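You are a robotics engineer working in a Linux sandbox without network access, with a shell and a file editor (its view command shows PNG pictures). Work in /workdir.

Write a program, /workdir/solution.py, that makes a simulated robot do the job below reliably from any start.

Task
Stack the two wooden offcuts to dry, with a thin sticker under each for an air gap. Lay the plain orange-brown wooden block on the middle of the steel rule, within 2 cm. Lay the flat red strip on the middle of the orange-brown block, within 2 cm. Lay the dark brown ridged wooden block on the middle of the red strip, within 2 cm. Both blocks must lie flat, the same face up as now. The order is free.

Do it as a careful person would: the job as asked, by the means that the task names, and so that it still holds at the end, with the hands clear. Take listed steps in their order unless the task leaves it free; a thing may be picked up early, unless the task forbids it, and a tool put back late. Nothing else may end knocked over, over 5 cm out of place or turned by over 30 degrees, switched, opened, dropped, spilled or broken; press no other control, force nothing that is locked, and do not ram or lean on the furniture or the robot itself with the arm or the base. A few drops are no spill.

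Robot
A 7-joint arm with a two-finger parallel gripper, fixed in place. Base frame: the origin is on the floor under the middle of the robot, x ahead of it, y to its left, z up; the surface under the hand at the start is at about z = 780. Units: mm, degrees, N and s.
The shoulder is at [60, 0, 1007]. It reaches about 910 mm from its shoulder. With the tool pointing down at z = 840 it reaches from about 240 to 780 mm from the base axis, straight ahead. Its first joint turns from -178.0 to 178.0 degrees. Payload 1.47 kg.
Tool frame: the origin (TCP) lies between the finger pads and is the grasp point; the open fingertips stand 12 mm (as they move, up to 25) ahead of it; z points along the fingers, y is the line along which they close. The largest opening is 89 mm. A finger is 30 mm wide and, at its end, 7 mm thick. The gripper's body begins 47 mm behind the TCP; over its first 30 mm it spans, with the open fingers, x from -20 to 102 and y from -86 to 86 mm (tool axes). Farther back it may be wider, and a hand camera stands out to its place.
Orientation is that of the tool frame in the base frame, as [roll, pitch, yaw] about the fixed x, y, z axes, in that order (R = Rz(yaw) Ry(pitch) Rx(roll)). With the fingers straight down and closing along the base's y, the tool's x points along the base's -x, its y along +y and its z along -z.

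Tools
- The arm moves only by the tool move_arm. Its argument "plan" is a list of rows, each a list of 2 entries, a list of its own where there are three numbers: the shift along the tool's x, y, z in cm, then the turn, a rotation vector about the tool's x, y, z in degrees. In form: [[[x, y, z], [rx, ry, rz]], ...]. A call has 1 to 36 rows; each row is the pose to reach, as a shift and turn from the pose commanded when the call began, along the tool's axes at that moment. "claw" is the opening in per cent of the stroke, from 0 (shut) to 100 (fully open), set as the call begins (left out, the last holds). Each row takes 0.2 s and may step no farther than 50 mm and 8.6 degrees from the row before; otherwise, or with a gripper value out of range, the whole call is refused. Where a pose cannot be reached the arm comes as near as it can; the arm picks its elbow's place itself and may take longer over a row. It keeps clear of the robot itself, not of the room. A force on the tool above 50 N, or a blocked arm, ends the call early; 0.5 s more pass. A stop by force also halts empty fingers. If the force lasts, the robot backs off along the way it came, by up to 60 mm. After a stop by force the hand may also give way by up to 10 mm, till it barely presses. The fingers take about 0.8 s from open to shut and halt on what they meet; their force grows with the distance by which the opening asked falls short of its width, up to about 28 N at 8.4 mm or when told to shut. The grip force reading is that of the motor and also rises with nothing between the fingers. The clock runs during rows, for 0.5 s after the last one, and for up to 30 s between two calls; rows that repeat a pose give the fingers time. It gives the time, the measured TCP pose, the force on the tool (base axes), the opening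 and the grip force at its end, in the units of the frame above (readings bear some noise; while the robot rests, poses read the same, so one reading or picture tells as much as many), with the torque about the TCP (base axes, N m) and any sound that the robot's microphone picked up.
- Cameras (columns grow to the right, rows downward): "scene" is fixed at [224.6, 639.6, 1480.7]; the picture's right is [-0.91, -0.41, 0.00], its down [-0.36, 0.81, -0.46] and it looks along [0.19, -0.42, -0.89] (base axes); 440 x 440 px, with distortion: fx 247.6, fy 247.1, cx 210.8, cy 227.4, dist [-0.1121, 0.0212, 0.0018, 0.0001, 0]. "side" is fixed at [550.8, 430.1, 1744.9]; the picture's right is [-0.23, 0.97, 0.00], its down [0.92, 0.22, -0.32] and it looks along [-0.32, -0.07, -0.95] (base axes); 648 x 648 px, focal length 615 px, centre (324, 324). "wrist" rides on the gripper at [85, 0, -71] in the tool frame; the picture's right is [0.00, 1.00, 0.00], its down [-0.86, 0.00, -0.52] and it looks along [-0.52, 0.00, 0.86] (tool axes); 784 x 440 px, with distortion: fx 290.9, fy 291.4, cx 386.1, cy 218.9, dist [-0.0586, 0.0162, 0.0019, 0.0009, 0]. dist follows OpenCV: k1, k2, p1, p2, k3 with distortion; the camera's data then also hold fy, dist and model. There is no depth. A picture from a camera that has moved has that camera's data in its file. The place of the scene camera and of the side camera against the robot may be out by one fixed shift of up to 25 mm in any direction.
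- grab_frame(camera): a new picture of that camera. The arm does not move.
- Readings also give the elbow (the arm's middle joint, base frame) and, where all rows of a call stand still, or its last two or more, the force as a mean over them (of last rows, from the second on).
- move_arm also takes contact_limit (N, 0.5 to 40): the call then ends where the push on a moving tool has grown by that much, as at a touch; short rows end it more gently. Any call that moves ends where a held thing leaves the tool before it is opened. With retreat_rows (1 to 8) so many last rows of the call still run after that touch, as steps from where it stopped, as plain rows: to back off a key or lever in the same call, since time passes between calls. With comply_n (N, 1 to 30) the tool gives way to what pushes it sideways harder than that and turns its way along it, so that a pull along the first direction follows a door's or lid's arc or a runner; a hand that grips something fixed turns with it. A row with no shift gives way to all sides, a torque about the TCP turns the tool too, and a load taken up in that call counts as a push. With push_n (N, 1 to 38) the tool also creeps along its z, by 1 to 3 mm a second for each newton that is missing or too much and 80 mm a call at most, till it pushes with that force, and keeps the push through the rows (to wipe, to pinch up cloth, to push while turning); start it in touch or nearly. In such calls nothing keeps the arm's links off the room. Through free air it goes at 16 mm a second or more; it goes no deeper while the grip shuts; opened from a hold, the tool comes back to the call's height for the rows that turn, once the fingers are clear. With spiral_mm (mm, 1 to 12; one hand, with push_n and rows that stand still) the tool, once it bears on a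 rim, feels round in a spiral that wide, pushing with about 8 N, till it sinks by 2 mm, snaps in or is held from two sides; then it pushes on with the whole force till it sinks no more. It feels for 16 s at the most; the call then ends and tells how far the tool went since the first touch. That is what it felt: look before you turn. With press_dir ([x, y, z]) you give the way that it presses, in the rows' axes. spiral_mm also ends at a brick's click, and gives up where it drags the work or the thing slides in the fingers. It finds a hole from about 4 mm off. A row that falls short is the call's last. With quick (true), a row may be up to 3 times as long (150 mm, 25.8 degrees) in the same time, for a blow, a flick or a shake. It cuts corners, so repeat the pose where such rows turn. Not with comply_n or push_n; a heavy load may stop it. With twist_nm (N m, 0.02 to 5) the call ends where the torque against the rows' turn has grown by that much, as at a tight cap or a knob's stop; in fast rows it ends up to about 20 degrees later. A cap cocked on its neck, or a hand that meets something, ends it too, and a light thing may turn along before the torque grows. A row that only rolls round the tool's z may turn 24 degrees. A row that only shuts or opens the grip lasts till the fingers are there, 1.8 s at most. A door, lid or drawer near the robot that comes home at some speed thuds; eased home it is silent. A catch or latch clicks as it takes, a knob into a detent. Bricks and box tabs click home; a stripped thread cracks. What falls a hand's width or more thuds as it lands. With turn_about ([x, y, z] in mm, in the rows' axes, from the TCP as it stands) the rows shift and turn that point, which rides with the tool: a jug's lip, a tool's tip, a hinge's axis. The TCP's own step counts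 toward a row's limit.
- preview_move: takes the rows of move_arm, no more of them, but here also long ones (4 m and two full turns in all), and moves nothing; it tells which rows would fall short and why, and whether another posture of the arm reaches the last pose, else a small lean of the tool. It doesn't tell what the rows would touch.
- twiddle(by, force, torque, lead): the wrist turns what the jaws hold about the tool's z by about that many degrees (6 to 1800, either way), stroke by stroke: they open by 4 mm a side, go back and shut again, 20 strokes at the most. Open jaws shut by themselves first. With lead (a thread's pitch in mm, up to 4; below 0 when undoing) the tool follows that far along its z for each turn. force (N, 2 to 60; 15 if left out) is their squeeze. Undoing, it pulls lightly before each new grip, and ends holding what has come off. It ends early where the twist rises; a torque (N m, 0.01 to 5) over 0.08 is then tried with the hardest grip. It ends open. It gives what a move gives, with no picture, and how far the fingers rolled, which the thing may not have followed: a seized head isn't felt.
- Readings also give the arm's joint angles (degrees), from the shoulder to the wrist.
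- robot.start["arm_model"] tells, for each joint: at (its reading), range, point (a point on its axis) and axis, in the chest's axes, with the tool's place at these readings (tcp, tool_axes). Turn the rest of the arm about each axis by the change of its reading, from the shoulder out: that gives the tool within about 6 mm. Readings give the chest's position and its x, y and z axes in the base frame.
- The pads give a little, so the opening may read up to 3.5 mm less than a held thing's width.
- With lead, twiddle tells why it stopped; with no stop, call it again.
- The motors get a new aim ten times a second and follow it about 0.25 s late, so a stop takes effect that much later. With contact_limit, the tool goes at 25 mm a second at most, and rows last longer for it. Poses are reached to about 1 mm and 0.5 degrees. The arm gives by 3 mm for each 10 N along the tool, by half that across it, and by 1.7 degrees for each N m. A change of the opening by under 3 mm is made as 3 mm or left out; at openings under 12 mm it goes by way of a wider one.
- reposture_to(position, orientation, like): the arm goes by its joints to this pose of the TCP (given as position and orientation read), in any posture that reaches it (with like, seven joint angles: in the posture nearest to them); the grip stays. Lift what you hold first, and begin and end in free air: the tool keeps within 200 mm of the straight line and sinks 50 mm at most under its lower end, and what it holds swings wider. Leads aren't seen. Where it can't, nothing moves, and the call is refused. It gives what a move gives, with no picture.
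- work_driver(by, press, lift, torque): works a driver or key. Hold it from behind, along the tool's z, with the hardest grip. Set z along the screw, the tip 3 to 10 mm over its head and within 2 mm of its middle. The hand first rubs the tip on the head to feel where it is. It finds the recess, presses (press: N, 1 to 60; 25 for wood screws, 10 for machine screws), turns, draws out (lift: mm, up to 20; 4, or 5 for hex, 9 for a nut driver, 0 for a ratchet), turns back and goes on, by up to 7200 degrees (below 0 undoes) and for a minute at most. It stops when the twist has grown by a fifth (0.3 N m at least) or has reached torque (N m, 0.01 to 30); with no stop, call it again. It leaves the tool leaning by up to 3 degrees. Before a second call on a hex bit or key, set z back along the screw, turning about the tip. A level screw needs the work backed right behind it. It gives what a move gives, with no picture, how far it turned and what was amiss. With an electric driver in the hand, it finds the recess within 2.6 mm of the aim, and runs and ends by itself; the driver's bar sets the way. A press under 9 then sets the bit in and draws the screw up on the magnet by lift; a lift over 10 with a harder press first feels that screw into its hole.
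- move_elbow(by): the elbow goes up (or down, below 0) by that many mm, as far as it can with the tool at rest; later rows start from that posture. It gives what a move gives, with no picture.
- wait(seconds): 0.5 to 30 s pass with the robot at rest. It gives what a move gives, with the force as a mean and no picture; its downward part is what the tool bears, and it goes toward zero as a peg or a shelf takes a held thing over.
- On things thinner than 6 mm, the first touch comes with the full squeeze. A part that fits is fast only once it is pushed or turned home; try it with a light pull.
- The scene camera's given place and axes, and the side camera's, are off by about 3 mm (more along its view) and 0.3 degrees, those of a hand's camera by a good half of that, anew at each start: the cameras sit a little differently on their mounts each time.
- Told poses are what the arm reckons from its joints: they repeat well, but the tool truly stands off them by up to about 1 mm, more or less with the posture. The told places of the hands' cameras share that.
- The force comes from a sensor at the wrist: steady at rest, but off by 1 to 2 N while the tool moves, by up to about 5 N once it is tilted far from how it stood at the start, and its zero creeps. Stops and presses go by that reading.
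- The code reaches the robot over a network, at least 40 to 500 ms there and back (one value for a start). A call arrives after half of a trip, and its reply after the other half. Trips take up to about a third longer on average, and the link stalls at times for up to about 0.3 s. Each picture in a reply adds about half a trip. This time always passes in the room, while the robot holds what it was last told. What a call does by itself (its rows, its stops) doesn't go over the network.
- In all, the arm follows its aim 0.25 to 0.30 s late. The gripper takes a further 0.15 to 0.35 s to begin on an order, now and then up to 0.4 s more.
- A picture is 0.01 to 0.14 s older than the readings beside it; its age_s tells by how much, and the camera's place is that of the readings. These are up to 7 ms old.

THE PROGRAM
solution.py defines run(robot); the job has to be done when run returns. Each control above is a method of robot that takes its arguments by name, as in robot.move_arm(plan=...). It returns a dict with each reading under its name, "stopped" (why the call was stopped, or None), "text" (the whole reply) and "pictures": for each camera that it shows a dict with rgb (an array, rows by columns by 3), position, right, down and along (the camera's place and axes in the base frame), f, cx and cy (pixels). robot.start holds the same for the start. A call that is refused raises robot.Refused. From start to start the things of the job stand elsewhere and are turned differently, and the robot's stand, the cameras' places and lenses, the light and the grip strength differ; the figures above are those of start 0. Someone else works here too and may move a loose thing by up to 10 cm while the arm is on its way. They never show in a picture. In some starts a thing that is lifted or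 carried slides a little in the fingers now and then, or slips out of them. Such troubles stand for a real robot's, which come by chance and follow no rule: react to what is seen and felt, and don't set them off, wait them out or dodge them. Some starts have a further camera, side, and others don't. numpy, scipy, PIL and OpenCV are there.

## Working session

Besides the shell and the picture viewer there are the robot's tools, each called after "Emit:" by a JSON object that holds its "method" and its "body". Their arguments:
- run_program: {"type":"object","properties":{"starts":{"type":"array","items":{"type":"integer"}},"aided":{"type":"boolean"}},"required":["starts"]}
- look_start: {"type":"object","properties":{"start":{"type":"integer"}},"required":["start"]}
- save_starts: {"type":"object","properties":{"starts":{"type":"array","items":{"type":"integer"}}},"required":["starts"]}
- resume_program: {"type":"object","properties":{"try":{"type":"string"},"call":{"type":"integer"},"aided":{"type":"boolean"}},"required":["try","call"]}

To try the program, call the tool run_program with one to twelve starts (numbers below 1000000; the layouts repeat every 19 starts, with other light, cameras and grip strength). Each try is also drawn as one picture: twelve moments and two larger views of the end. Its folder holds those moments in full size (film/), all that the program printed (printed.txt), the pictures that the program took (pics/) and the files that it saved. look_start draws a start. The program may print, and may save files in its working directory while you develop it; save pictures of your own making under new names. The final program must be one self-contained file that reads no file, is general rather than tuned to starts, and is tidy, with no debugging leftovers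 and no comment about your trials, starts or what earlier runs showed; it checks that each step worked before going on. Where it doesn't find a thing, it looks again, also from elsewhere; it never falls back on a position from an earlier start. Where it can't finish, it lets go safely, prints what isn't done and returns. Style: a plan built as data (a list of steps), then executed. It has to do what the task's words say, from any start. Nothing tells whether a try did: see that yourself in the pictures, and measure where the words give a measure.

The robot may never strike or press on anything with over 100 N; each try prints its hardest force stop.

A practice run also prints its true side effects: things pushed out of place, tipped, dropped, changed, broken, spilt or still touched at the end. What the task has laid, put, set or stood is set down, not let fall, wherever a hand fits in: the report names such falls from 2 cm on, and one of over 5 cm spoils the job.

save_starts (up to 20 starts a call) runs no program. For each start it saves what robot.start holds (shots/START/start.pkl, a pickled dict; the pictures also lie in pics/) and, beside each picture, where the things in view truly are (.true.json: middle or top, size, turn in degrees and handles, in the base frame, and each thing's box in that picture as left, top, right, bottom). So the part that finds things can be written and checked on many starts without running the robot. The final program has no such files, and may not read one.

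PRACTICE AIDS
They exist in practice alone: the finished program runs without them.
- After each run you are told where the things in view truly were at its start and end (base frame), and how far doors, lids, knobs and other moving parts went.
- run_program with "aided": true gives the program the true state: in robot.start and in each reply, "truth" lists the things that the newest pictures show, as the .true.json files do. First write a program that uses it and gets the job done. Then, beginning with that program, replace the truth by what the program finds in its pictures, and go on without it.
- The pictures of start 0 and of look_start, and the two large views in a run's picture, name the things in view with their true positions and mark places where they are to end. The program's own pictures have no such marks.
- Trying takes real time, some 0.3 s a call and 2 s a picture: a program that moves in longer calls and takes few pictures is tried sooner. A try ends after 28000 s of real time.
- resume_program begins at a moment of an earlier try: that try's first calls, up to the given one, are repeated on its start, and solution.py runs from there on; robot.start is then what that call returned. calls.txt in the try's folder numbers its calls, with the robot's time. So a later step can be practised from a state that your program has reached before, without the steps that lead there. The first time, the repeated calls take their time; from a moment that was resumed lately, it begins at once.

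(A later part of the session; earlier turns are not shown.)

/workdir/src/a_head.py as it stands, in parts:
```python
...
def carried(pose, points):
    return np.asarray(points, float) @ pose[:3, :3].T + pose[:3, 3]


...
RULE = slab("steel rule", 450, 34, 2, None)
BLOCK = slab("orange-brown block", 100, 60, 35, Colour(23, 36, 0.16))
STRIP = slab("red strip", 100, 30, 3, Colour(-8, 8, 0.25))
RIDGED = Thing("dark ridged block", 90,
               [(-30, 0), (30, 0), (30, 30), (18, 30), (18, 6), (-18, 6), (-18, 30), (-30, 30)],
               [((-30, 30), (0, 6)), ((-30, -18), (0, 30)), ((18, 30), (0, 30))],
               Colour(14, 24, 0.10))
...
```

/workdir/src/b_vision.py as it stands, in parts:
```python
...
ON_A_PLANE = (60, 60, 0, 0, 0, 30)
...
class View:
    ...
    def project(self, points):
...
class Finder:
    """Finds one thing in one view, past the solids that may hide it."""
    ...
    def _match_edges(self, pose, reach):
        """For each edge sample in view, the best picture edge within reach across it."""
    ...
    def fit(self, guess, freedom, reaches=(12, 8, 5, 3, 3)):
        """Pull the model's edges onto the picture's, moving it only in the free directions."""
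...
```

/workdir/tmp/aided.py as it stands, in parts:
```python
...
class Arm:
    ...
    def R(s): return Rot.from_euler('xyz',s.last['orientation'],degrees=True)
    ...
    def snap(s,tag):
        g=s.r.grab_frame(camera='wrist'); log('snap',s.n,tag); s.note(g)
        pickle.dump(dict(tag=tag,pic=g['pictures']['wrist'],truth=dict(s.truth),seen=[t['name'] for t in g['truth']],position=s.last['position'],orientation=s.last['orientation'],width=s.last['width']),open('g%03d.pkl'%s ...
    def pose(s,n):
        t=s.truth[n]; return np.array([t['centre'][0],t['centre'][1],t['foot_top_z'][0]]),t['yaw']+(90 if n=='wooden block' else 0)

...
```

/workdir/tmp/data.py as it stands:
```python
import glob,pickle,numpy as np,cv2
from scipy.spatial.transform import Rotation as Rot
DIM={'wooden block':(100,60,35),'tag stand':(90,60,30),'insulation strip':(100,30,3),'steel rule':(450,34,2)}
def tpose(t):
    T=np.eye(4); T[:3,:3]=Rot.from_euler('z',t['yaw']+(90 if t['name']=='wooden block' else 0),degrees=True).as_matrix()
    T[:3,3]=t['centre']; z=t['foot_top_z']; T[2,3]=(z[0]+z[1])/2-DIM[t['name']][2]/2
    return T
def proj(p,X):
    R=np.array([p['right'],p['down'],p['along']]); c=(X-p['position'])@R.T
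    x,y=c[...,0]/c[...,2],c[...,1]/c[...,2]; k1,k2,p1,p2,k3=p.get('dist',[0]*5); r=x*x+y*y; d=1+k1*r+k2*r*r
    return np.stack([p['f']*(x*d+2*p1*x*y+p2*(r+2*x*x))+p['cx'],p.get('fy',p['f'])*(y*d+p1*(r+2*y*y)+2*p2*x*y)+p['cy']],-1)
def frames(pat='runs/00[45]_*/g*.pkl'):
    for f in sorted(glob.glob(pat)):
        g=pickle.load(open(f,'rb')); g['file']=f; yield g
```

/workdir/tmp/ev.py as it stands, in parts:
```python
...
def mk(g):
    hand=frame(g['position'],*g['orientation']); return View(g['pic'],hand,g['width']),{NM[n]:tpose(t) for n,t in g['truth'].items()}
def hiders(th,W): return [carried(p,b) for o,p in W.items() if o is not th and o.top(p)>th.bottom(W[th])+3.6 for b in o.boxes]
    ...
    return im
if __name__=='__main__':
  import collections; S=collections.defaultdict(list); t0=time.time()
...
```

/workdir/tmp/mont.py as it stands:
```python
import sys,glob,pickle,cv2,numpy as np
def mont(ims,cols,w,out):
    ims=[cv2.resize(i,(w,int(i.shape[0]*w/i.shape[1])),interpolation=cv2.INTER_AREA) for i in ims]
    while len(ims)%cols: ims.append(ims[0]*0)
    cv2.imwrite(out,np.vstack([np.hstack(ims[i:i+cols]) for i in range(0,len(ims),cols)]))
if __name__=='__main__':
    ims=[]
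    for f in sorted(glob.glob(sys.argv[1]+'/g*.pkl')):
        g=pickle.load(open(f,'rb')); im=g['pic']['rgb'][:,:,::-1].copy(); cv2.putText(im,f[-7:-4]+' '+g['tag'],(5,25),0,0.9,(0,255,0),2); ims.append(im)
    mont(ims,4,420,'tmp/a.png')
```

```bash
cd /workdir && cat tmp/e1.txt; echo; head -c 9000 tmp/e2.txt; ls runs/005_start1; nproc
```

```text
start0/g002.pkl rule steel rule [-0.7  0.8  0. ] -0.6 sup 1.00 shown 1.00 | truth 0.85 1.00 wrong 0.77
start16/g000.pkl survey red strip [ 3.1 -0.9  0. ] -0.1 sup 0.52 shown 1.00 | truth 0.52 1.00 wrong 0.00
start16/g001.pkl survey steel rule [-0.3  0.6  0. ] -0.3 sup 0.52 shown 1.00 | truth 0.50 1.00 wrong 0.00
start16/g001.pkl survey red strip [ 2.8 -1.1  0. ] 0.4 sup 0.48 shown 1.00 | truth 0.52 1.00 wrong 0.24
start16/g002.pkl rule steel rule [-195.4    1.9    0. ] -0.2 sup 0.59 shown 0.84 | truth 0.49 1.00 wrong 0.59
start16/g003.pkl hover wooden block orange-brown block [2.4 1.  0. ] -0.0 sup 0.39 shown 1.00 | truth 0.52 1.00 wrong 0.20
start16/g008.pkl hover insulation strip red strip [ 0.5 -0.7  0. ] 0.2 sup 0.52 shown 1.00 | truth 0.98 1.00 wrong 0.14
start4/g000.pkl survey steel rule [0.7 0.3 0. ] -0.5 sup 0.52 shown 1.00 | truth 0.52 1.00 wrong 0.00
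start4/g000.pkl survey orange-brown block [52.6  1.1  0. ] 2.1 sup 0.57 shown 0.42 | truth 0.26 0.62 wrong 0.57
start4/g001.pkl survey steel rule [-1.5  0.2  0. ] -0.5 sup 0.53 shown 1.00 | truth 0.74 1.00 wrong 0.00
start4/g002.pkl rule steel rule [-243.2    2.7    0. ] -0.6 sup 0.72 shown 0.75 | truth 0.44 1.00 wrong 0.72
start4/g010.pkl hover insulation strip red strip [ 0.5 -0.3  0. ] -0.3 sup 0.52 shown 1.00 | truth 1.00 1.00 wrong 0.20
start1/g000.pkl survey steel rule [-1.8  0.6  0. ] -0.4 sup 0.52 shown 1.00 | truth 0.98 1.00 wrong 0.47
start1/g002.pkl rule steel rule [0.3 1.9 0. ] -0.4 sup 1.00 shown 1.00 | truth 0.68 0.99 wrong 0.76
start12/g000.pkl survey steel rule [-1.8  0.3  0. ] -0.2 sup 0.64 shown 0.95 | truth 0.99 0.95 wrong 0.00
start12/g002.pkl rule steel rule [-1.3  0.   0. ] -0.3 sup 0.52 shown 1.00 | truth 1.00 1.00 wrong 0.00
start13/g002.pkl rule steel rule [-1.1  1.5  0. ] -0.1 sup 1.00 shown 1.00 | truth 0.94 1.00 wrong 0.61
start14/g000.pkl survey orange-brown block [-6.3 -3.5  0. ] 0.1 sup 0.81 shown 0.99 | truth 0.06 0.92 wrong 0.62
start14/g002.pkl rule steel rule [-202.8    3.     0. ] -0.4 sup 0.82 shown 0.82 | truth 0.39 1.00 wrong 0.82
start14/g003.pkl hover wooden block orange-brown block [ 0.1 -0.4  0. ] 0.5 sup 0.47 shown 1.00 | truth 0.46 1.00 wrong 0.00
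start14/g012.pkl hover insulation strip red strip [ 4.  -0.2  0. ] -0.4 sup 0.61 shown 1.00 | truth 0.52 1.00 wrong 0.26
start2/g002.pkl rule steel rule [-198.5    4.4    0. ] -0.5 sup 0.77 shown 0.71 | truth 0.34 1.00 wrong 0.77
start2/g008.pkl hover insulation strip red strip [2.4 1.3 0. ] 1.2 sup 0.45 shown 1.00 | truth 0.35 1.00 wrong 0.23
start5/g001.pkl survey steel rule [-2.4  2.5  0. ] -0.1 sup 0.91 shown 0.99 | truth 0.49 0.98 wrong 0.61
start5/g002.pkl rule steel rule [-3.   2.7  0. ] -0.1 sup 0.52 shown 1.00 | truth 0.27 1.00 wrong 0.48
start6/g000.pkl survey steel rule [-1.7 -0.4  0. ] -0.3 sup 0.52 shown 0.96 | truth 1.00 0.95 wrong 0.00
start6/g003.pkl hover wooden block orange-brown block [-3.2  2.5  0. ] -0.3 sup 0.46 shown 1.00 | truth 0.44 1.00 wrong 0.00
start6/g008.pkl hover insulation strip red strip [-2.7  0.5  0. ] -0.0 sup 0.58 shown 1.00 | truth 0.52 1.00 wrong 0.31
start7/g001.pkl survey red strip [-3.5  6.   0. ] 4.1 sup 0.91 shown 0.35 | truth 0.23 0.31 wrong 0.73
start7/g002.pkl rule steel rule [-3.1 -0.2  0. ] -0.3 sup 0.52 shown 1.00 | truth 0.58 1.00 wrong 0.00
start9/g000.pkl survey steel rule [3.3 0.7 0. ] -0.4 sup 0.52 shown 0.78 | truth 0.50 0.78 wrong 0.00
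start9/g001.pkl survey red strip [1.6 0.7 0. ] -1.2 sup 0.44 shown 1.00 | truth 0.52 1.00 wrong 0.20
start9/g002.pkl rule steel rule [-2.5 -0.8  0. ] -0.5 sup 0.52 shown 1.00 | truth 0.35 1.00 wrong 0.00
start9/g008.pkl hover insulation strip red strip [0.6 0.1 0. ] -0.1 sup 0.36 shown 1.00 | truth 0.44 1.00 wrong 0.21
start9/g012.pkl hover insulation strip red strip [20.3 -0.7  0. ] -4.4 sup 0.71 shown 0.54 | truth 0.18 0.71 wrong 0.71
('hover', 'dark ridged block') 17 / 17 err max [3.79 2.13 0.   0.48] sup min/med 0.66 0.88 shown min 0.91 wrong max 0.36 t 0.51
('hover', 'orange-brown block') 21 / 21 err max [3.78 2.46 0.   1.75] sup min/med 0.39 0.99 shown min 0.87 wrong max 0.49 t 0.45
('hover', 'red strip') 24 / 25 err max [4.17 2.42 0.   1.15] sup min/med 0.36 1.00 shown min 1.00 wrong max 0.71 t 0.18
('rule', 'steel rule') 12 / 16 err max [3.07 4.2  0.   0.58] sup min/med 0.52 1.00 shown min 1.00 wrong max 0.82 t 2.17
('survey', 'dark ridged block') 31 / 32 err max [4.29 9.08 0.   2.05] sup min/med 0.73 0.83 shown min 0.60 wrong max 0.45 t 0.77
('survey', 'orange-brown block') 27 / 32 err max [8.05 3.62 0.   1.5 ] sup min/med 0.68 0.81 shown min 0.45 wrong max 0.62 t 0.61
('survey', 'red strip') 26 / 32 err max [5.27 7.59 0.   2.2 ] sup min/med 0.44 1.00 shown min 0.61 wrong max 0.73 t 0.16
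('survey', 'steel rule') 32 / 32 err max [7.01 3.92 0.   0.66] sup min/med 0.52 1.00 shown min 0.42 wrong max 0.61 t 5.84

start0/g005.pkl support wooden block steel rule [30.3  0.2  0. ] -0.5 sup 0.84 shown 0.82 | truth 0.00 0.80 wrong 0.89
start0/g006.pkl above wooden block steel rule [-1.7 -0.1  0. ] -0.6 sup 0.52 shown 0.72 | truth 0.87 0.74 wrong 0.22
start0/g011.pkl above insulation strip orange-brown block [-21.2 -22.3   0. ] 88.4 sup 0.93 shown 0.35 | truth 0.62 0.61 wrong 0.93
start0/g012.pkl laid insulation strip orange-brown block [ 3.9 -9.1  0. ] 12.8 sup 0.29 shown 0.77 | truth 0.77 0.77 wrong 0.23
start0/g018.pkl end steel rule [ 1.3 -0.1  0. ] -0.5 sup 1.00 shown 0.67 | truth 0.99 0.68 wrong 0.65
start11/g005.pkl support wooden block steel rule [33.4 -1.2  0. ] -0.4 sup 0.89 shown 0.83 | truth 0.00 0.81 wrong 0.90
start11/g010.pkl support insulation strip orange-brown block [-1.4 -0.4  0. ] 0.0 sup 0.60 shown 0.91 | truth 0.58 0.92 wrong 0.00
start11/g011.pkl above insulation strip orange-brown block [-19.1  -7.6   0. ] 89.5 sup 0.22 shown 0.50 | truth 0.38 0.58 wrong 0.22
start11/g012.pkl laid insulation strip orange-brown block [ 4.3 -7.   0. ] 19.8 sup 0.22 shown 0.66 | truth 0.84 0.73 wrong 0.19
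start16/g005.pkl support wooden block steel rule [2.8 1.3 0. ] -0.3 sup 0.53 shown 0.99 | truth 0.26 1.00 wrong 0.56
start16/g006.pkl above wooden block steel rule [143.2  -1.1   0. ] -0.5 sup 0.72 shown 0.46 | truth 0.27 0.72 wrong 0.72
start16/g007.pkl laid wooden block steel rule [1.5 0.6 0. ] -0.4 sup 0.59 shown 0.86 | truth 0.52 0.86 wrong 0.00
start16/g011.pkl above insulation strip orange-brown block [-21.   -6.3   0. ] 89.8 sup 0.34 shown 0.60 | truth 0.91 0.61 wrong 0.34
start16/g012.pkl laid insulation strip orange-brown block [ 3.2 -4.5  0. ] 9.9 sup 0.34 shown 0.76 | truth 0.72 0.77 wrong 0.28
start16/g018.pkl end steel rule [1.  0.1 0. ] -0.3 sup 0.99 shown 0.67 | truth 0.90 0.67 wrong 0.72
start4/g007.pkl support wooden block steel rule [26.2  1.   0. ] -0.5 sup 0.87 shown 0.80 | truth 0.00 0.80 wrong 0.87
start4/g008.pkl above wooden block steel rule [-9.  -0.3  0. ] -0.6 sup 0.93 shown 0.22 | truth 0.09 0.21 wrong 0.00
start4/g009.pkl laid wooden block steel rule [2.5 0.4 0. ] -0.4 sup 0.56 shown 0.75 | truth 0.35 0.77 wrong 0.00
start4/g013.pkl above insulation strip orange-brown block [ 20.5 -12.1   0. ] -89.9 sup 0.41 shown 0.46 | truth 0.69 0.61 wrong 0.41
start4/g014.pkl laid insulation strip red strip [0.5 0.8 0. ] -0.3 sup 0.52 shown 1.00 | truth 0.50 1.00 wrong 0.30
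start4/g014.pkl laid insulation strip orange-brown block [-3.9 -6.4  0. ] -9.1 sup 0.33 shown 0.77 | truth 0.89 0.77 wrong 0.31
start4/g017.pkl support tag stand red strip [1.2 0.5 0. ] -0.4 sup 0.49 shown 0.88 | truth 0.44 1.00 wrong 0.23
start4/g020.pkl end steel rule [28.   0.6  0. ] -0.4 sup 0.78 shown 0.68 | truth 0.78 0.65 wrong 0.85
start4/g020.pkl end orange-brown block [ -76.6 -527.1 -782. ] 49.0 sup 0.00 shown 0.00 | truth 0.71 0.47 wrong 0.00
start1/g005.pkl support wooden block steel rule [30.8  2.4  0. ] -0.4 sup 0.84 shown 0.82 | truth 0.00 0.80 wrong 0.84
start1/g006.pkl above wooden block steel rule [-1.4  1.6  0. ] -0.4 sup 0.72 shown 0.74 | truth 0.64 0.72 wrong 0.66
start1/g011.pkl above insulation strip orange-brown block [19.  -9.8  0. ] -89.6 sup 0.48 shown 0.49 | truth 0.82 0.61 wrong 0.48
start1/g012.pkl laid insulation strip orange-brown block [-4.2 -5.4  0. ] -9.5 sup 0.42 shown 0.77 | truth 1.00 0.77 wrong 0.21
start1/g018.pkl end steel rule [1. 1. 0.] -0.4 sup 1.00 shown 0.67 | truth 0.79 0.67 wrong 0.67
start10/g007.pkl support wooden block steel rule [-34.4  -1.    0. ] 0.3 sup 0.67 shown 0.83 | truth 0.00 0.80 wrong 0.81
start10/g008.pkl above wooden block steel rule [ 0.4 -0.6  0. ] 0.2 sup 0.66 shown 0.74 | truth 1.00 0.74 wrong 0.70
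start10/g015.pkl support insulation strip orange-brown block [ 1.  -1.6  0. ] -0.1 sup 0.54 shown 0.87 | truth 0.58 0.91 wrong 0.10
start10/g020.pkl support insulation strip orange-brown block [ 0.8 -1.4  0. ] 0.0 sup 0.59 shown 0.88 | truth 0.61 0.92 wrong 0.00
start10/g021.pkl above insulation strip orange-brown block [19.5  8.4  0. ] -89.5 sup 0.52 shown 0.51 | truth 0.75 0.61 wrong 0.52
start10/g022.pkl laid insulation strip orange-brown block [3.1 4.4 0. ] -10.7 sup 0.38 shown 0.77 | truth 0.57 0.77 wrong 0.21
start10/g028.pkl end steel rule [ 1.9 -0.8  0. ] 0.3 sup 1.00 shown 0.67 | truth 1.00 0.67 wrong 0.74
start12/g007.pkl support wooden block steel rule [29.7  0.5  0. ] -0.3 sup 0.86 shown 0.84 | truth 0.00 0.81 wrong 0.86
start12/g008.pkl above wooden block steel rule [ 3.4 -0.8  0. ] -0.2 sup 0.56 shown 0.73 | truth 0.35 0.74 wrong 0.67
start12/g009.pkl laid wooden block steel rule [-1.8 -0.3  0. ] -0.3 sup 0.52 shown 0.86 | truth 0.89 0.86 wrong 0.00
start12/g021.pkl above insulation strip orange-brown block [-21.1 -14.7   0. ] 89.6 sup 0.44 shown 0.46 | truth 0.83 0.60 wrong 0.44
start12/g022.pkl laid insulation strip orange-brown block [-3.4 -6.4  0. ] -9.2 sup 0.39 shown 0.77 | truth 0.78 0.77 wrong 0.29
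start12/g028.pkl end steel rule [ 2.4 -0.1  0. ] 0.1 sup 1.00 shown 0.67 | truth 1.00 0.67 wrong 0.70
start13/g005.pkl support wooden block steel rule [31.8  1.2  0. ] -0.2 sup 0.87 shown 0.83 | truth 0.00 0.81 wrong 0.87
start13/g010.pkl support insulation strip orange-brown block [ 0.7 -2.9  0. ] 0.1 sup 0.57 shown 0.88 | truth 0.37 0.91 wrong 0.28
start13/g011.pkl above insulation strip orange-brown block [19.6  6.9  0. ] -89.8 sup 0.49 shown 0.52 | truth 0.66 0.61 wrong 0.49
start13/g012.pkl laid insulation strip orange-brown block [ 9.6 -3.1  0. ] 0.4 sup 0.31 shown 0.77 | truth 0.34 0.77 wrong 0.24
start13/g018.pkl end steel rule [-2.2  0.8  0. ] -0.2 sup 1.00 shown 0.69 | truth 0.99 0.70 wrong 0.86
start14/g005.pkl support wooden block steel rule [37.6  0.9  0. ] -0.3 sup 0.85 shown 0.84 | truth 0.00 0.81 wrong 0.89
start14/g006.pkl above wooden block orange-brown block [-3.1 -0.3  0.7] 0.0 sup 0.33 shown 0.76 | truth 0.18 0.76 wrong 0.00
start14/g006.pkl above wooden block steel rule [7.  2.2 0. ] -0.3 sup 0.89 shown 0.74 | truth 0.38 0.74 wrong 0.63
start14/g007.pkl laid wooden block orange-brown block [ 0.7 -0.5  0. ] 0.3 sup 0.52 shown 1.00 | truth 0.52 1.00 wrong 0.00
start14/g014.pkl support insulation strip orange-brown block [-2.  -0.6  0. ] 0.2 sup 0.37 shown 0.88 | truth 0.20 0.88 wrong 0.10
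start14/g015.pkl above insulation strip orange-brown block [18.2 -9.4  0. ] -89.5 sup 0.45 shown 0.46 | truth 0.39 0.60 wrong 0.45
start14/g016.pkl laid insulation strip red strip [ 0.8 -0.5  0. ] 0.5 sup 0.52 shown 1.00 | truth 0.53 1.00 wrong 0.29
start14/g016.pkl laid insulation strip orange-brown block [ 6.7 -9.4  0. ] 20.8 sup 0.26 shown 0.75 | truth 0.69 0.77 wrong 0.26
start14/g019.pkl support tag stand red strip [-2.2 -1.1  0. ] 0.4 sup 0.52 shown 0.92 | truth 0.20 0.72 wrong 0.31
start14/g022.pkl end steel rule [-3.5  2.   0. ] 0.5 sup 1.00 shown 0.67 | truth 0.56 0.67 wrong 0.63
start2/g005.pkl support wooden block steel rule [38.3  2.7  0. ] -0.6 sup 0.76 shown 0.83 | truth 0.00 0.81 wrong 0.76
start2/g006.pkl above wooden block steel rule [4.6 0.7 0. ] -0.6 sup 0.72 shown 0.73 | truth 0.30 0.73 wrong 0.93
start2/g007.pkl laid wooden block steel rule [2.1 2.6 0. ] -0.6 sup 0.56 shown 0.86 | truth 0.37 0.86 wrong 0.56
start2/g010.pkl support insulation strip orange-brown block [-2.   0.5  0. ] 2.6 sup 0.38 shown 0.88 | truth 0.34 0.88 wrong 0.17
start2/g011.pkl above insulation strip orange-brown block [19.8 -8.9  0. ] -90.0 sup 0.43 shown 0.50 | truth 0.47 0.61 wrong 0.43
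start2/g012.pkl laid insulation strip orange-brown block [-5.6 -4.6  0. ] -9.7 sup 0.34 shown 0.77 | truth 0.48 0.77 wrong 0.20
start2/g015.pkl support tag stand red strip [-0.2 -1.7  0. ] -0.1 sup 0.52 shown 1.00 | truth 0.34 1.00 wrong 0.34
start2/g018.pkl end steel rule [0.6 1.  0. ] -0.5 sup 1.00 shown 0.68 | truth 0.69 0.69 wrong 0.79
start2/g018.pkl end orange-brown block [-507.7 -200.  -782. ] -41.0 sup 0.00 shown 0.00 | truth 0.25 0.42 wrong 0.00
start3/g005.pkl support wooden block steel rule [-29.5   2.4   0. ] -0.2 sup 0.73 shown 0.83 | truth 0.00 0.80 wrong 0.75
start3/g014.pkl support insulation strip orange-brown block [ 1.4 -1.4  0. ] -0.1 sup 0.53 shown 0.87 | truth 0.28 0.88 wrong 0.28
start3/g015.pkl above insulation strip orange-brown block [-109.2 -452.5 -782. ] 35.0 sup 0.00 shown 0.00 | truth 0.58 0.60 wrong 0.00
start3/g016.pkl laid insulation strip orange-brown block [-13.2  -1.7   0. ] -0.7 sup 0.29 shown 0.77 | truth 0.60 0.77 wrong 0.29
start3/g024.pkl end steel rule [-0.6  1.9  0. ] -0.1 sup 1.00 shown 0.64 | truth 0.81 0.64 wrong 0.70
start5/g005.pkl support wooden block steel rule [41.1  2.5  0. ] -0.2 sup 0.79 shown 0.83 | truth 0.00 0.81 wrong 0.79
start5/g006.pkl above wooden block steel rule [27.4  0.9  0. ] -1.1 sup 0.59 shown 0.20 | truth 0.00 0.14 wrong 0.00
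start5/g007.pkl laid wooden block steel rule [1.7 2.4 0. ] -0.1 sup 0.52 shown 0.76 | truth 0.31 0.77 wrong 0.45
start5/g011.pkl above insulation strip orange-brown block [-20.8  18.    0. ] -89.1 sup 0.calls.txt
film
film.png
g000.pkl
g001.pkl
g002.pkl
g003.pkl
g004.pkl
g005.pkl
g006.pkl
g007.pkl
g008.pkl
g009.pkl
g010.pkl
g011.pkl
g012.pkl
g013.pkl
g014.pkl
g015.pkl
g016.pkl
g017.pkl
g018.pkl
log.txt
pics
printed.txt
solution.py
2
```

```bash
cd /workdir && cat > tmp/dbg.py <<'EOF'
import sys; sys.path.insert(0,'tmp')
exec(open('tmp/ev.py').read().split("if __name__")[0])
def dbg(file,th,hide=True,zoom=None,pose=None):
    g=next(frames('runs/*_'+file)); v,W=mk(g); f=Finder(v,th,hiders(th,W) if hide else [])
    s=f.fit(W[th] if pose is None else pose,ON_A_PLANE); pose=s.pose
    scale = v.focal[0] / np.linalg.norm(pose[:3, 3] - v.eye)
    pts,ac,tg,w,sh=f._match_edges(pose,np.ceil(2 * (1.2 + 0.8 * scale)) / 2)[:5]
    px=v.project(carried(pose,pts)); lo=np.maximum(px.min(0)-25,0).astype(int); hi=np.minimum(px.max(0)+25,[784,440]).astype(int)
    im=g['pic']['rgb'][lo[1]:hi[1],lo[0]:hi[0],::-1]; z=min(760/im.shape[1],480/im.shape[0])
    im=cv2.resize(im,None,fx=z,fy=z,interpolation=cv2.INTER_CUBIC)
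    for p,t,x in zip(px,tg,w):
        cv2.circle(im,tuple(np.int32((p-lo+.5)*z)),2,(0,int(255*min(1,2*x)),int(255*(1-min(1,2*x)))),-1)
    out=np.zeros((480,760,3),np.uint8); out[:im.shape[0],:im.shape[1]]=im[:480,:760]
    cv2.putText(out,'%s %.2f'%(file,s.support),(5,20),0,.7,(0,255,255),2)
    return out
if __name__=='__main__':
    from mont import mont
    T={'r':RULE,'b':BLOCK,'s':STRIP,'g':RIDGED}
    mont([dbg('start%s/g%03d.pkl'%(a.split(':')[0],int(a.split(':')[1])),T[a.split(':')[2]]) for a in sys.argv[1:]],2,760,'tmp/a.png')
EOF
python tmp/dbg.py 16:3:b 16:8:s 12:2:r 14:3:b 9:8:s 4:2:r
```

```text
(no output)
```

View /workdir/tmp/a.png

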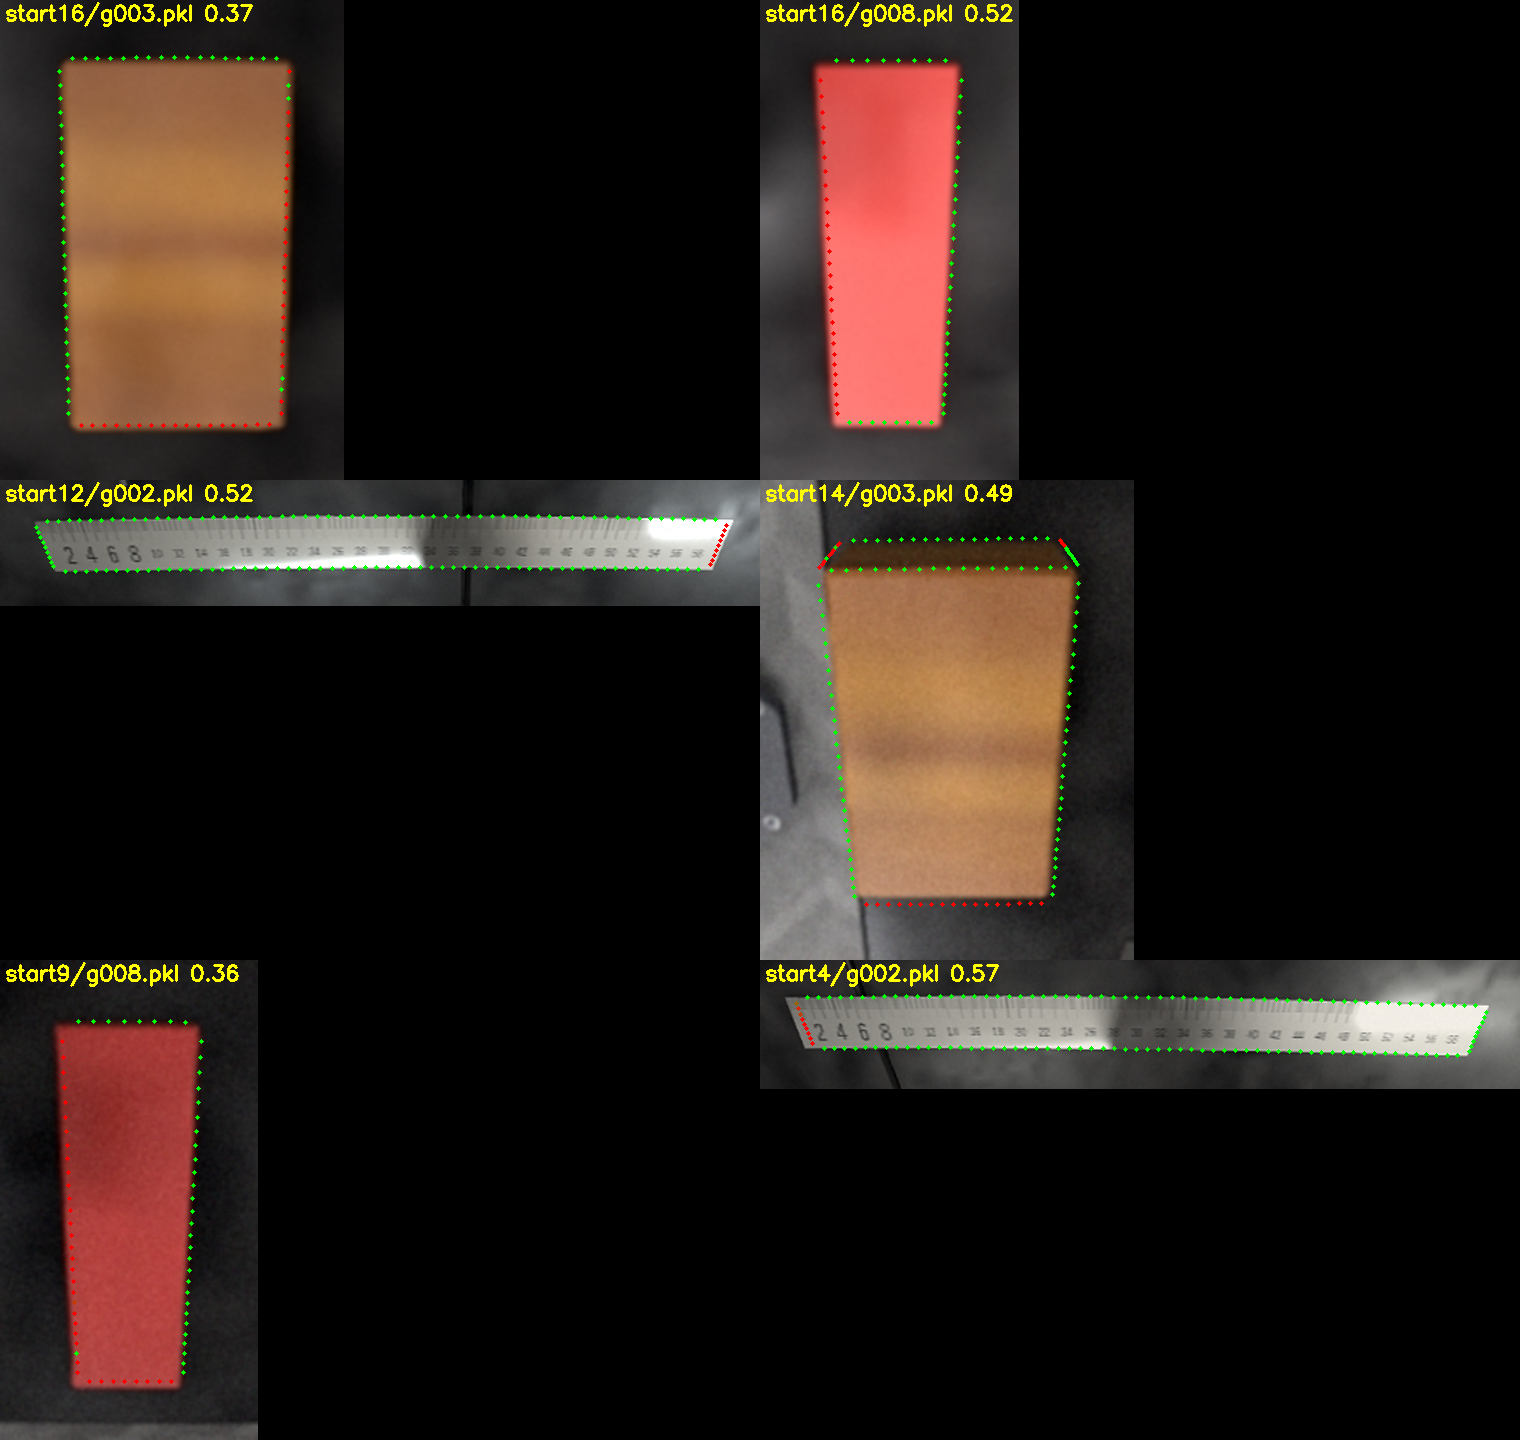

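```bash
cd /workdir && ls shots/0 shots/0/pics 2>/dev/null; python - <<'EOF'
import json,glob
f=glob.glob('shots/0/**/*side*.true.json',recursive=True)[0]
d=json.load(open(f)); print(str(d)[:2500])
EOF
cat tmp/slides.py; grep -h -i -E "lost|slid|moved|missed|off" runs/00[45]_*/printed.txt | cut -c1-150
```

```text
shots/0:
pics
start.pkl

shots/0/pics:
000_scene.json
000_scene.png
000_scene.true.json
000_side.json
000_side.png
000_side.true.json
000_wrist.json
000_wrist.png
000_wrist.true.json
{'time_s': 0.0, 'things': [{'name': 'wooden block', 'centre': [91.0, 605.0, 797.0], 'size': [60.0, 100.0, 35.0], 'yaw': 45.0, 'tilt': 0, 'foot_top_z': [780.0, 815.0], 'box': [457, 257, 530, 320]}, {'name': 'steel rule', 'centre': [323.0, 413.0, 781.0], 'size': [450.0, 34.0, 2.0], 'yaw': -49.0, 'tilt': 0, 'foot_top_z': [780.0, 782.0], 'box': [219, 327, 475, 472]}, {'name': 'insulation strip', 'centre': [636.0, 247.0, 781.0], 'size': [100.0, 30.0, 3.0], 'yaw': 45.0, 'tilt': 0, 'foot_top_z': [780.0, 783.0], 'box': [171, 540, 220, 613]}, {'name': 'tag stand', 'centre': [558.0, 281.0, 795.0], 'size': [90.0, 60.0, 30.0], 'yaw': 45.0, 'tilt': 0, 'foot_top_z': [780.0, 810.0], 'box': [197, 489, 263, 565]}]}
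import sys,glob,pickle,numpy as np,re
from scipy.spatial.transform import Rotation as Rot
for d in sorted(glob.glob('runs/00[45]_*'),key=lambda x:int(x.split('start')[1])):
    out=[]
    for f in sorted(glob.glob(d+'/g*.pkl')):
        g=pickle.load(open(f,'rb')); k,*n=g['tag'].split(' '); n=' '.join(n)
        if k in('held','support','above'):
            t=g['truth'][n]; R=Rot.from_euler('xyz',g['orientation'],degrees=True); v=R.inv().apply(np.array(t['centre'])-g['position'])
            if k=='held': out.append('| '+n.split()[-1])
            out.append('X' if g['width']<25 or (n[0]!='i' and g['width']<50) else '(%.0f,%.0f,t%d)'%(v[0],v[2],t['tilt']))
    print(d.split('start')[1],' '.join(out))
lost at lift wooden block 22.3
lost at lift wooden block 23.5
missed insulation strip 0.0
lost at lift insulation strip 79.4
lost above insulation strip 101.4
lost at lift wooden block 22.4
lost in carry insulation strip 66.2
lost in carry insulation strip 84.5
lost in carry insulation strip 47.8
lost in carry insulation strip 50.2
lost at lift tag stand 86.1
lost in carry insulation strip 58.1
missed wooden block 0.0
lost at lift wooden block 20.1
lost in carry insulation strip 53.5
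```

```bash
cd /workdir && python tmp/slides.py; cat > tmp/lay.py <<'EOF'
import sys,json,pickle; sys.path.insert(0,'tmp')
from data import *
from mont import mont
ims=[]
for s in range(19):
    st=pickle.load(open('shots/%d/start.pkl'%s,'rb')); T={}
    for c in ('side','scene','wrist'):
        for t in json.load(open('shots/%d/pics/000_%s.true.json'%(s,c)))['things']: T[t['name']]=t
    r=T['steel rule']; R=tpose(r); c=R[:3,3]
    if R[:2,1]@c[:2]<0: R[:3,:2]*=-1
    u,v=np.meshgrid(np.arange(-500,500,2.),np.arange(220,-220,-2.))
    X=c+u[...,None]*R[:3,0]+v[...,None]*R[:3,1]
    p=st['pictures']['side']; px=proj(p,X).astype(np.float32)
    im=cv2.remap(p['rgb'][:,:,::-1].copy(),px,None,cv2.INTER_LINEAR)
    p=st['pictures']['scene']; px=proj(p,X).astype(np.float32)
    im2=cv2.remap(p['rgb'][:,:,::-1].copy(),px,None,cv2.INTER_LINEAR)
    im=np.where(im.sum(2,keepdims=True)==0,im2,im)
    im=(255*(im/255.)**.6).astype(np.uint8)
    for n,t in T.items():
        if n not in DIM: continue
        L,W,H=DIM[n]; P=np.linalg.inv(R)@tpose(t); q=np.array([[L/2,W/2,0,1],[-L/2,W/2,0,1],[-L/2,-W/2,0,1],[L/2,-W/2,0,1]])@P.T
        cv2.polylines(im,[np.int32(np.c_[(q[:,0]+500)/2,(220-q[:,1])/2])],True,(0,255,0),1)
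    cv2.putText(im,str(s),(5,20),0,.7,(0,255,255),2); ims.append(im)
mont(ims,3,500,'tmp/a.png')
EOF
python tmp/lay.py
```

```text
0 | block (0,8,t1) (0,8,t0) (0,8,t0) | strip (0,24,t0) (0,24,t1) (0,24,t0) | stand (-0,11,t1) (-1,17,t1) (-1,16,t1)
1 | block (0,9,t0) (-1,9,t0) (-1,9,t0) | strip (-1,23,t0) (-1,23,t0) (-1,23,t0) | stand (-0,11,t0) (-1,11,t0) (-1,11,t0)
2 | block (0,8,t0) (1,8,t1) (1,9,t0) | strip (-0,24,t0) (-0,23,t0) (-0,23,t0) | stand (0,11,t1) (1,11,t0) (0,11,t0)
3 | block (1,9,t0) (2,9,t0) (2,9,t1) | strip (-1,23,t0) X | strip (-1,23,t180) (0,23,t180) (0,23,t180) | stand X | stand (1,11,t1) (-0,12,t0) (-0,11,t0)
4 | block X | block (-0,9,t1) (-1,15,t0) (0,16,t0) | strip (0,24,t1) (-0,24,t1) (-0,24,t0) | stand (-0,10,t0) (0,11,t0) (1,15,t1)
5 | block (-0,8,t0) (-0,8,t1) (0,8,t0) | strip (-0,23,t0) (0,23,t0) (-0,24,t1) | stand (-0,11,t0) (1,11,t0) (1,10,t0)
6 | block (0,8,t1) (0,9,t0) (0,8,t0) | strip (-1,23,t1) X | strip (-1,23,t0) (-1,23,t0) (-1,23,t1) | stand (-0,12,t0) (0,18,t1) (-0,18,t0)
7 | block (1,9,t0) (0,9,t0) (-0,12,t0) | strip (-1,23,t0) (-0,24,t1) (-1,24,t0) | stand (-0,11,t1) (-1,18,t0) (-1,18,t0)
8 | block X | block (0,9,t1) (0,9,t0) (0,10,t0) | strip (-1,24,t0) (-0,24,t0) (-1,24,t0) | stand (0,11,t0) (-1,11,t1) (-1,12,t0)
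9 | block (1,9,t0) (0,15,t0) (0,15,t0) | strip (-0,23,t0) X | strip (-1,3,t24) (-0,2,t24) (-0,3,t24) | stand (-1,17,t1) (-0,24,t0) (-0,23,t1)
10 | block X | block (0,9,t0) (0,9,t0) (-0,9,t0) | strip X | strip (-0,25,t0) (0,24,t1) X | strip (-1,24,t0) (0,24,t0) (0,25,t0) | stand (-0,11,t0) (0,11,t0) (0,11,t0)
11 | block (0,8,t1) (0,13,t0) (0,14,t1) | strip (-1,24,t1) (-1,24,t0) (-2,24,t1) | stand (1,11,t0) (1,10,t0) (1,11,t0)
12 | block X | block (0,9,t0) (-1,9,t0) (0,9,t0) | strip (1,24,t0) X | strip (-0,23,t3) X | strip (-1,24,t3) (-2,24,t2) (-2,23,t2) | stand (1,12,t0) (0,11,t0) (-0,12,t0)
13 | block (-1,9,t0) (-0,15,t0) (-0,15,t1) | strip (-1,24,t0) (0,23,t0) (-1,24,t1) | stand (-0,11,t0) (0,11,t0) (-1,10,t0)
14 | block (-1,9,t1) (-1,9,t0) (-0,9,t0) | strip (-1,24,t1) X | strip (0,23,t1) (0,24,t0) (0,23,t0) | stand (-0,16,t0) (-1,15,t0) (-1,15,t0)
16 | block (1,12,t0) (-0,12,t0) (1,12,t0) | strip (-1,23,t0) (-1,23,t0) (-1,23,t0) | stand (-2,11,t0) (-1,11,t0) (-1,11,t0)
```

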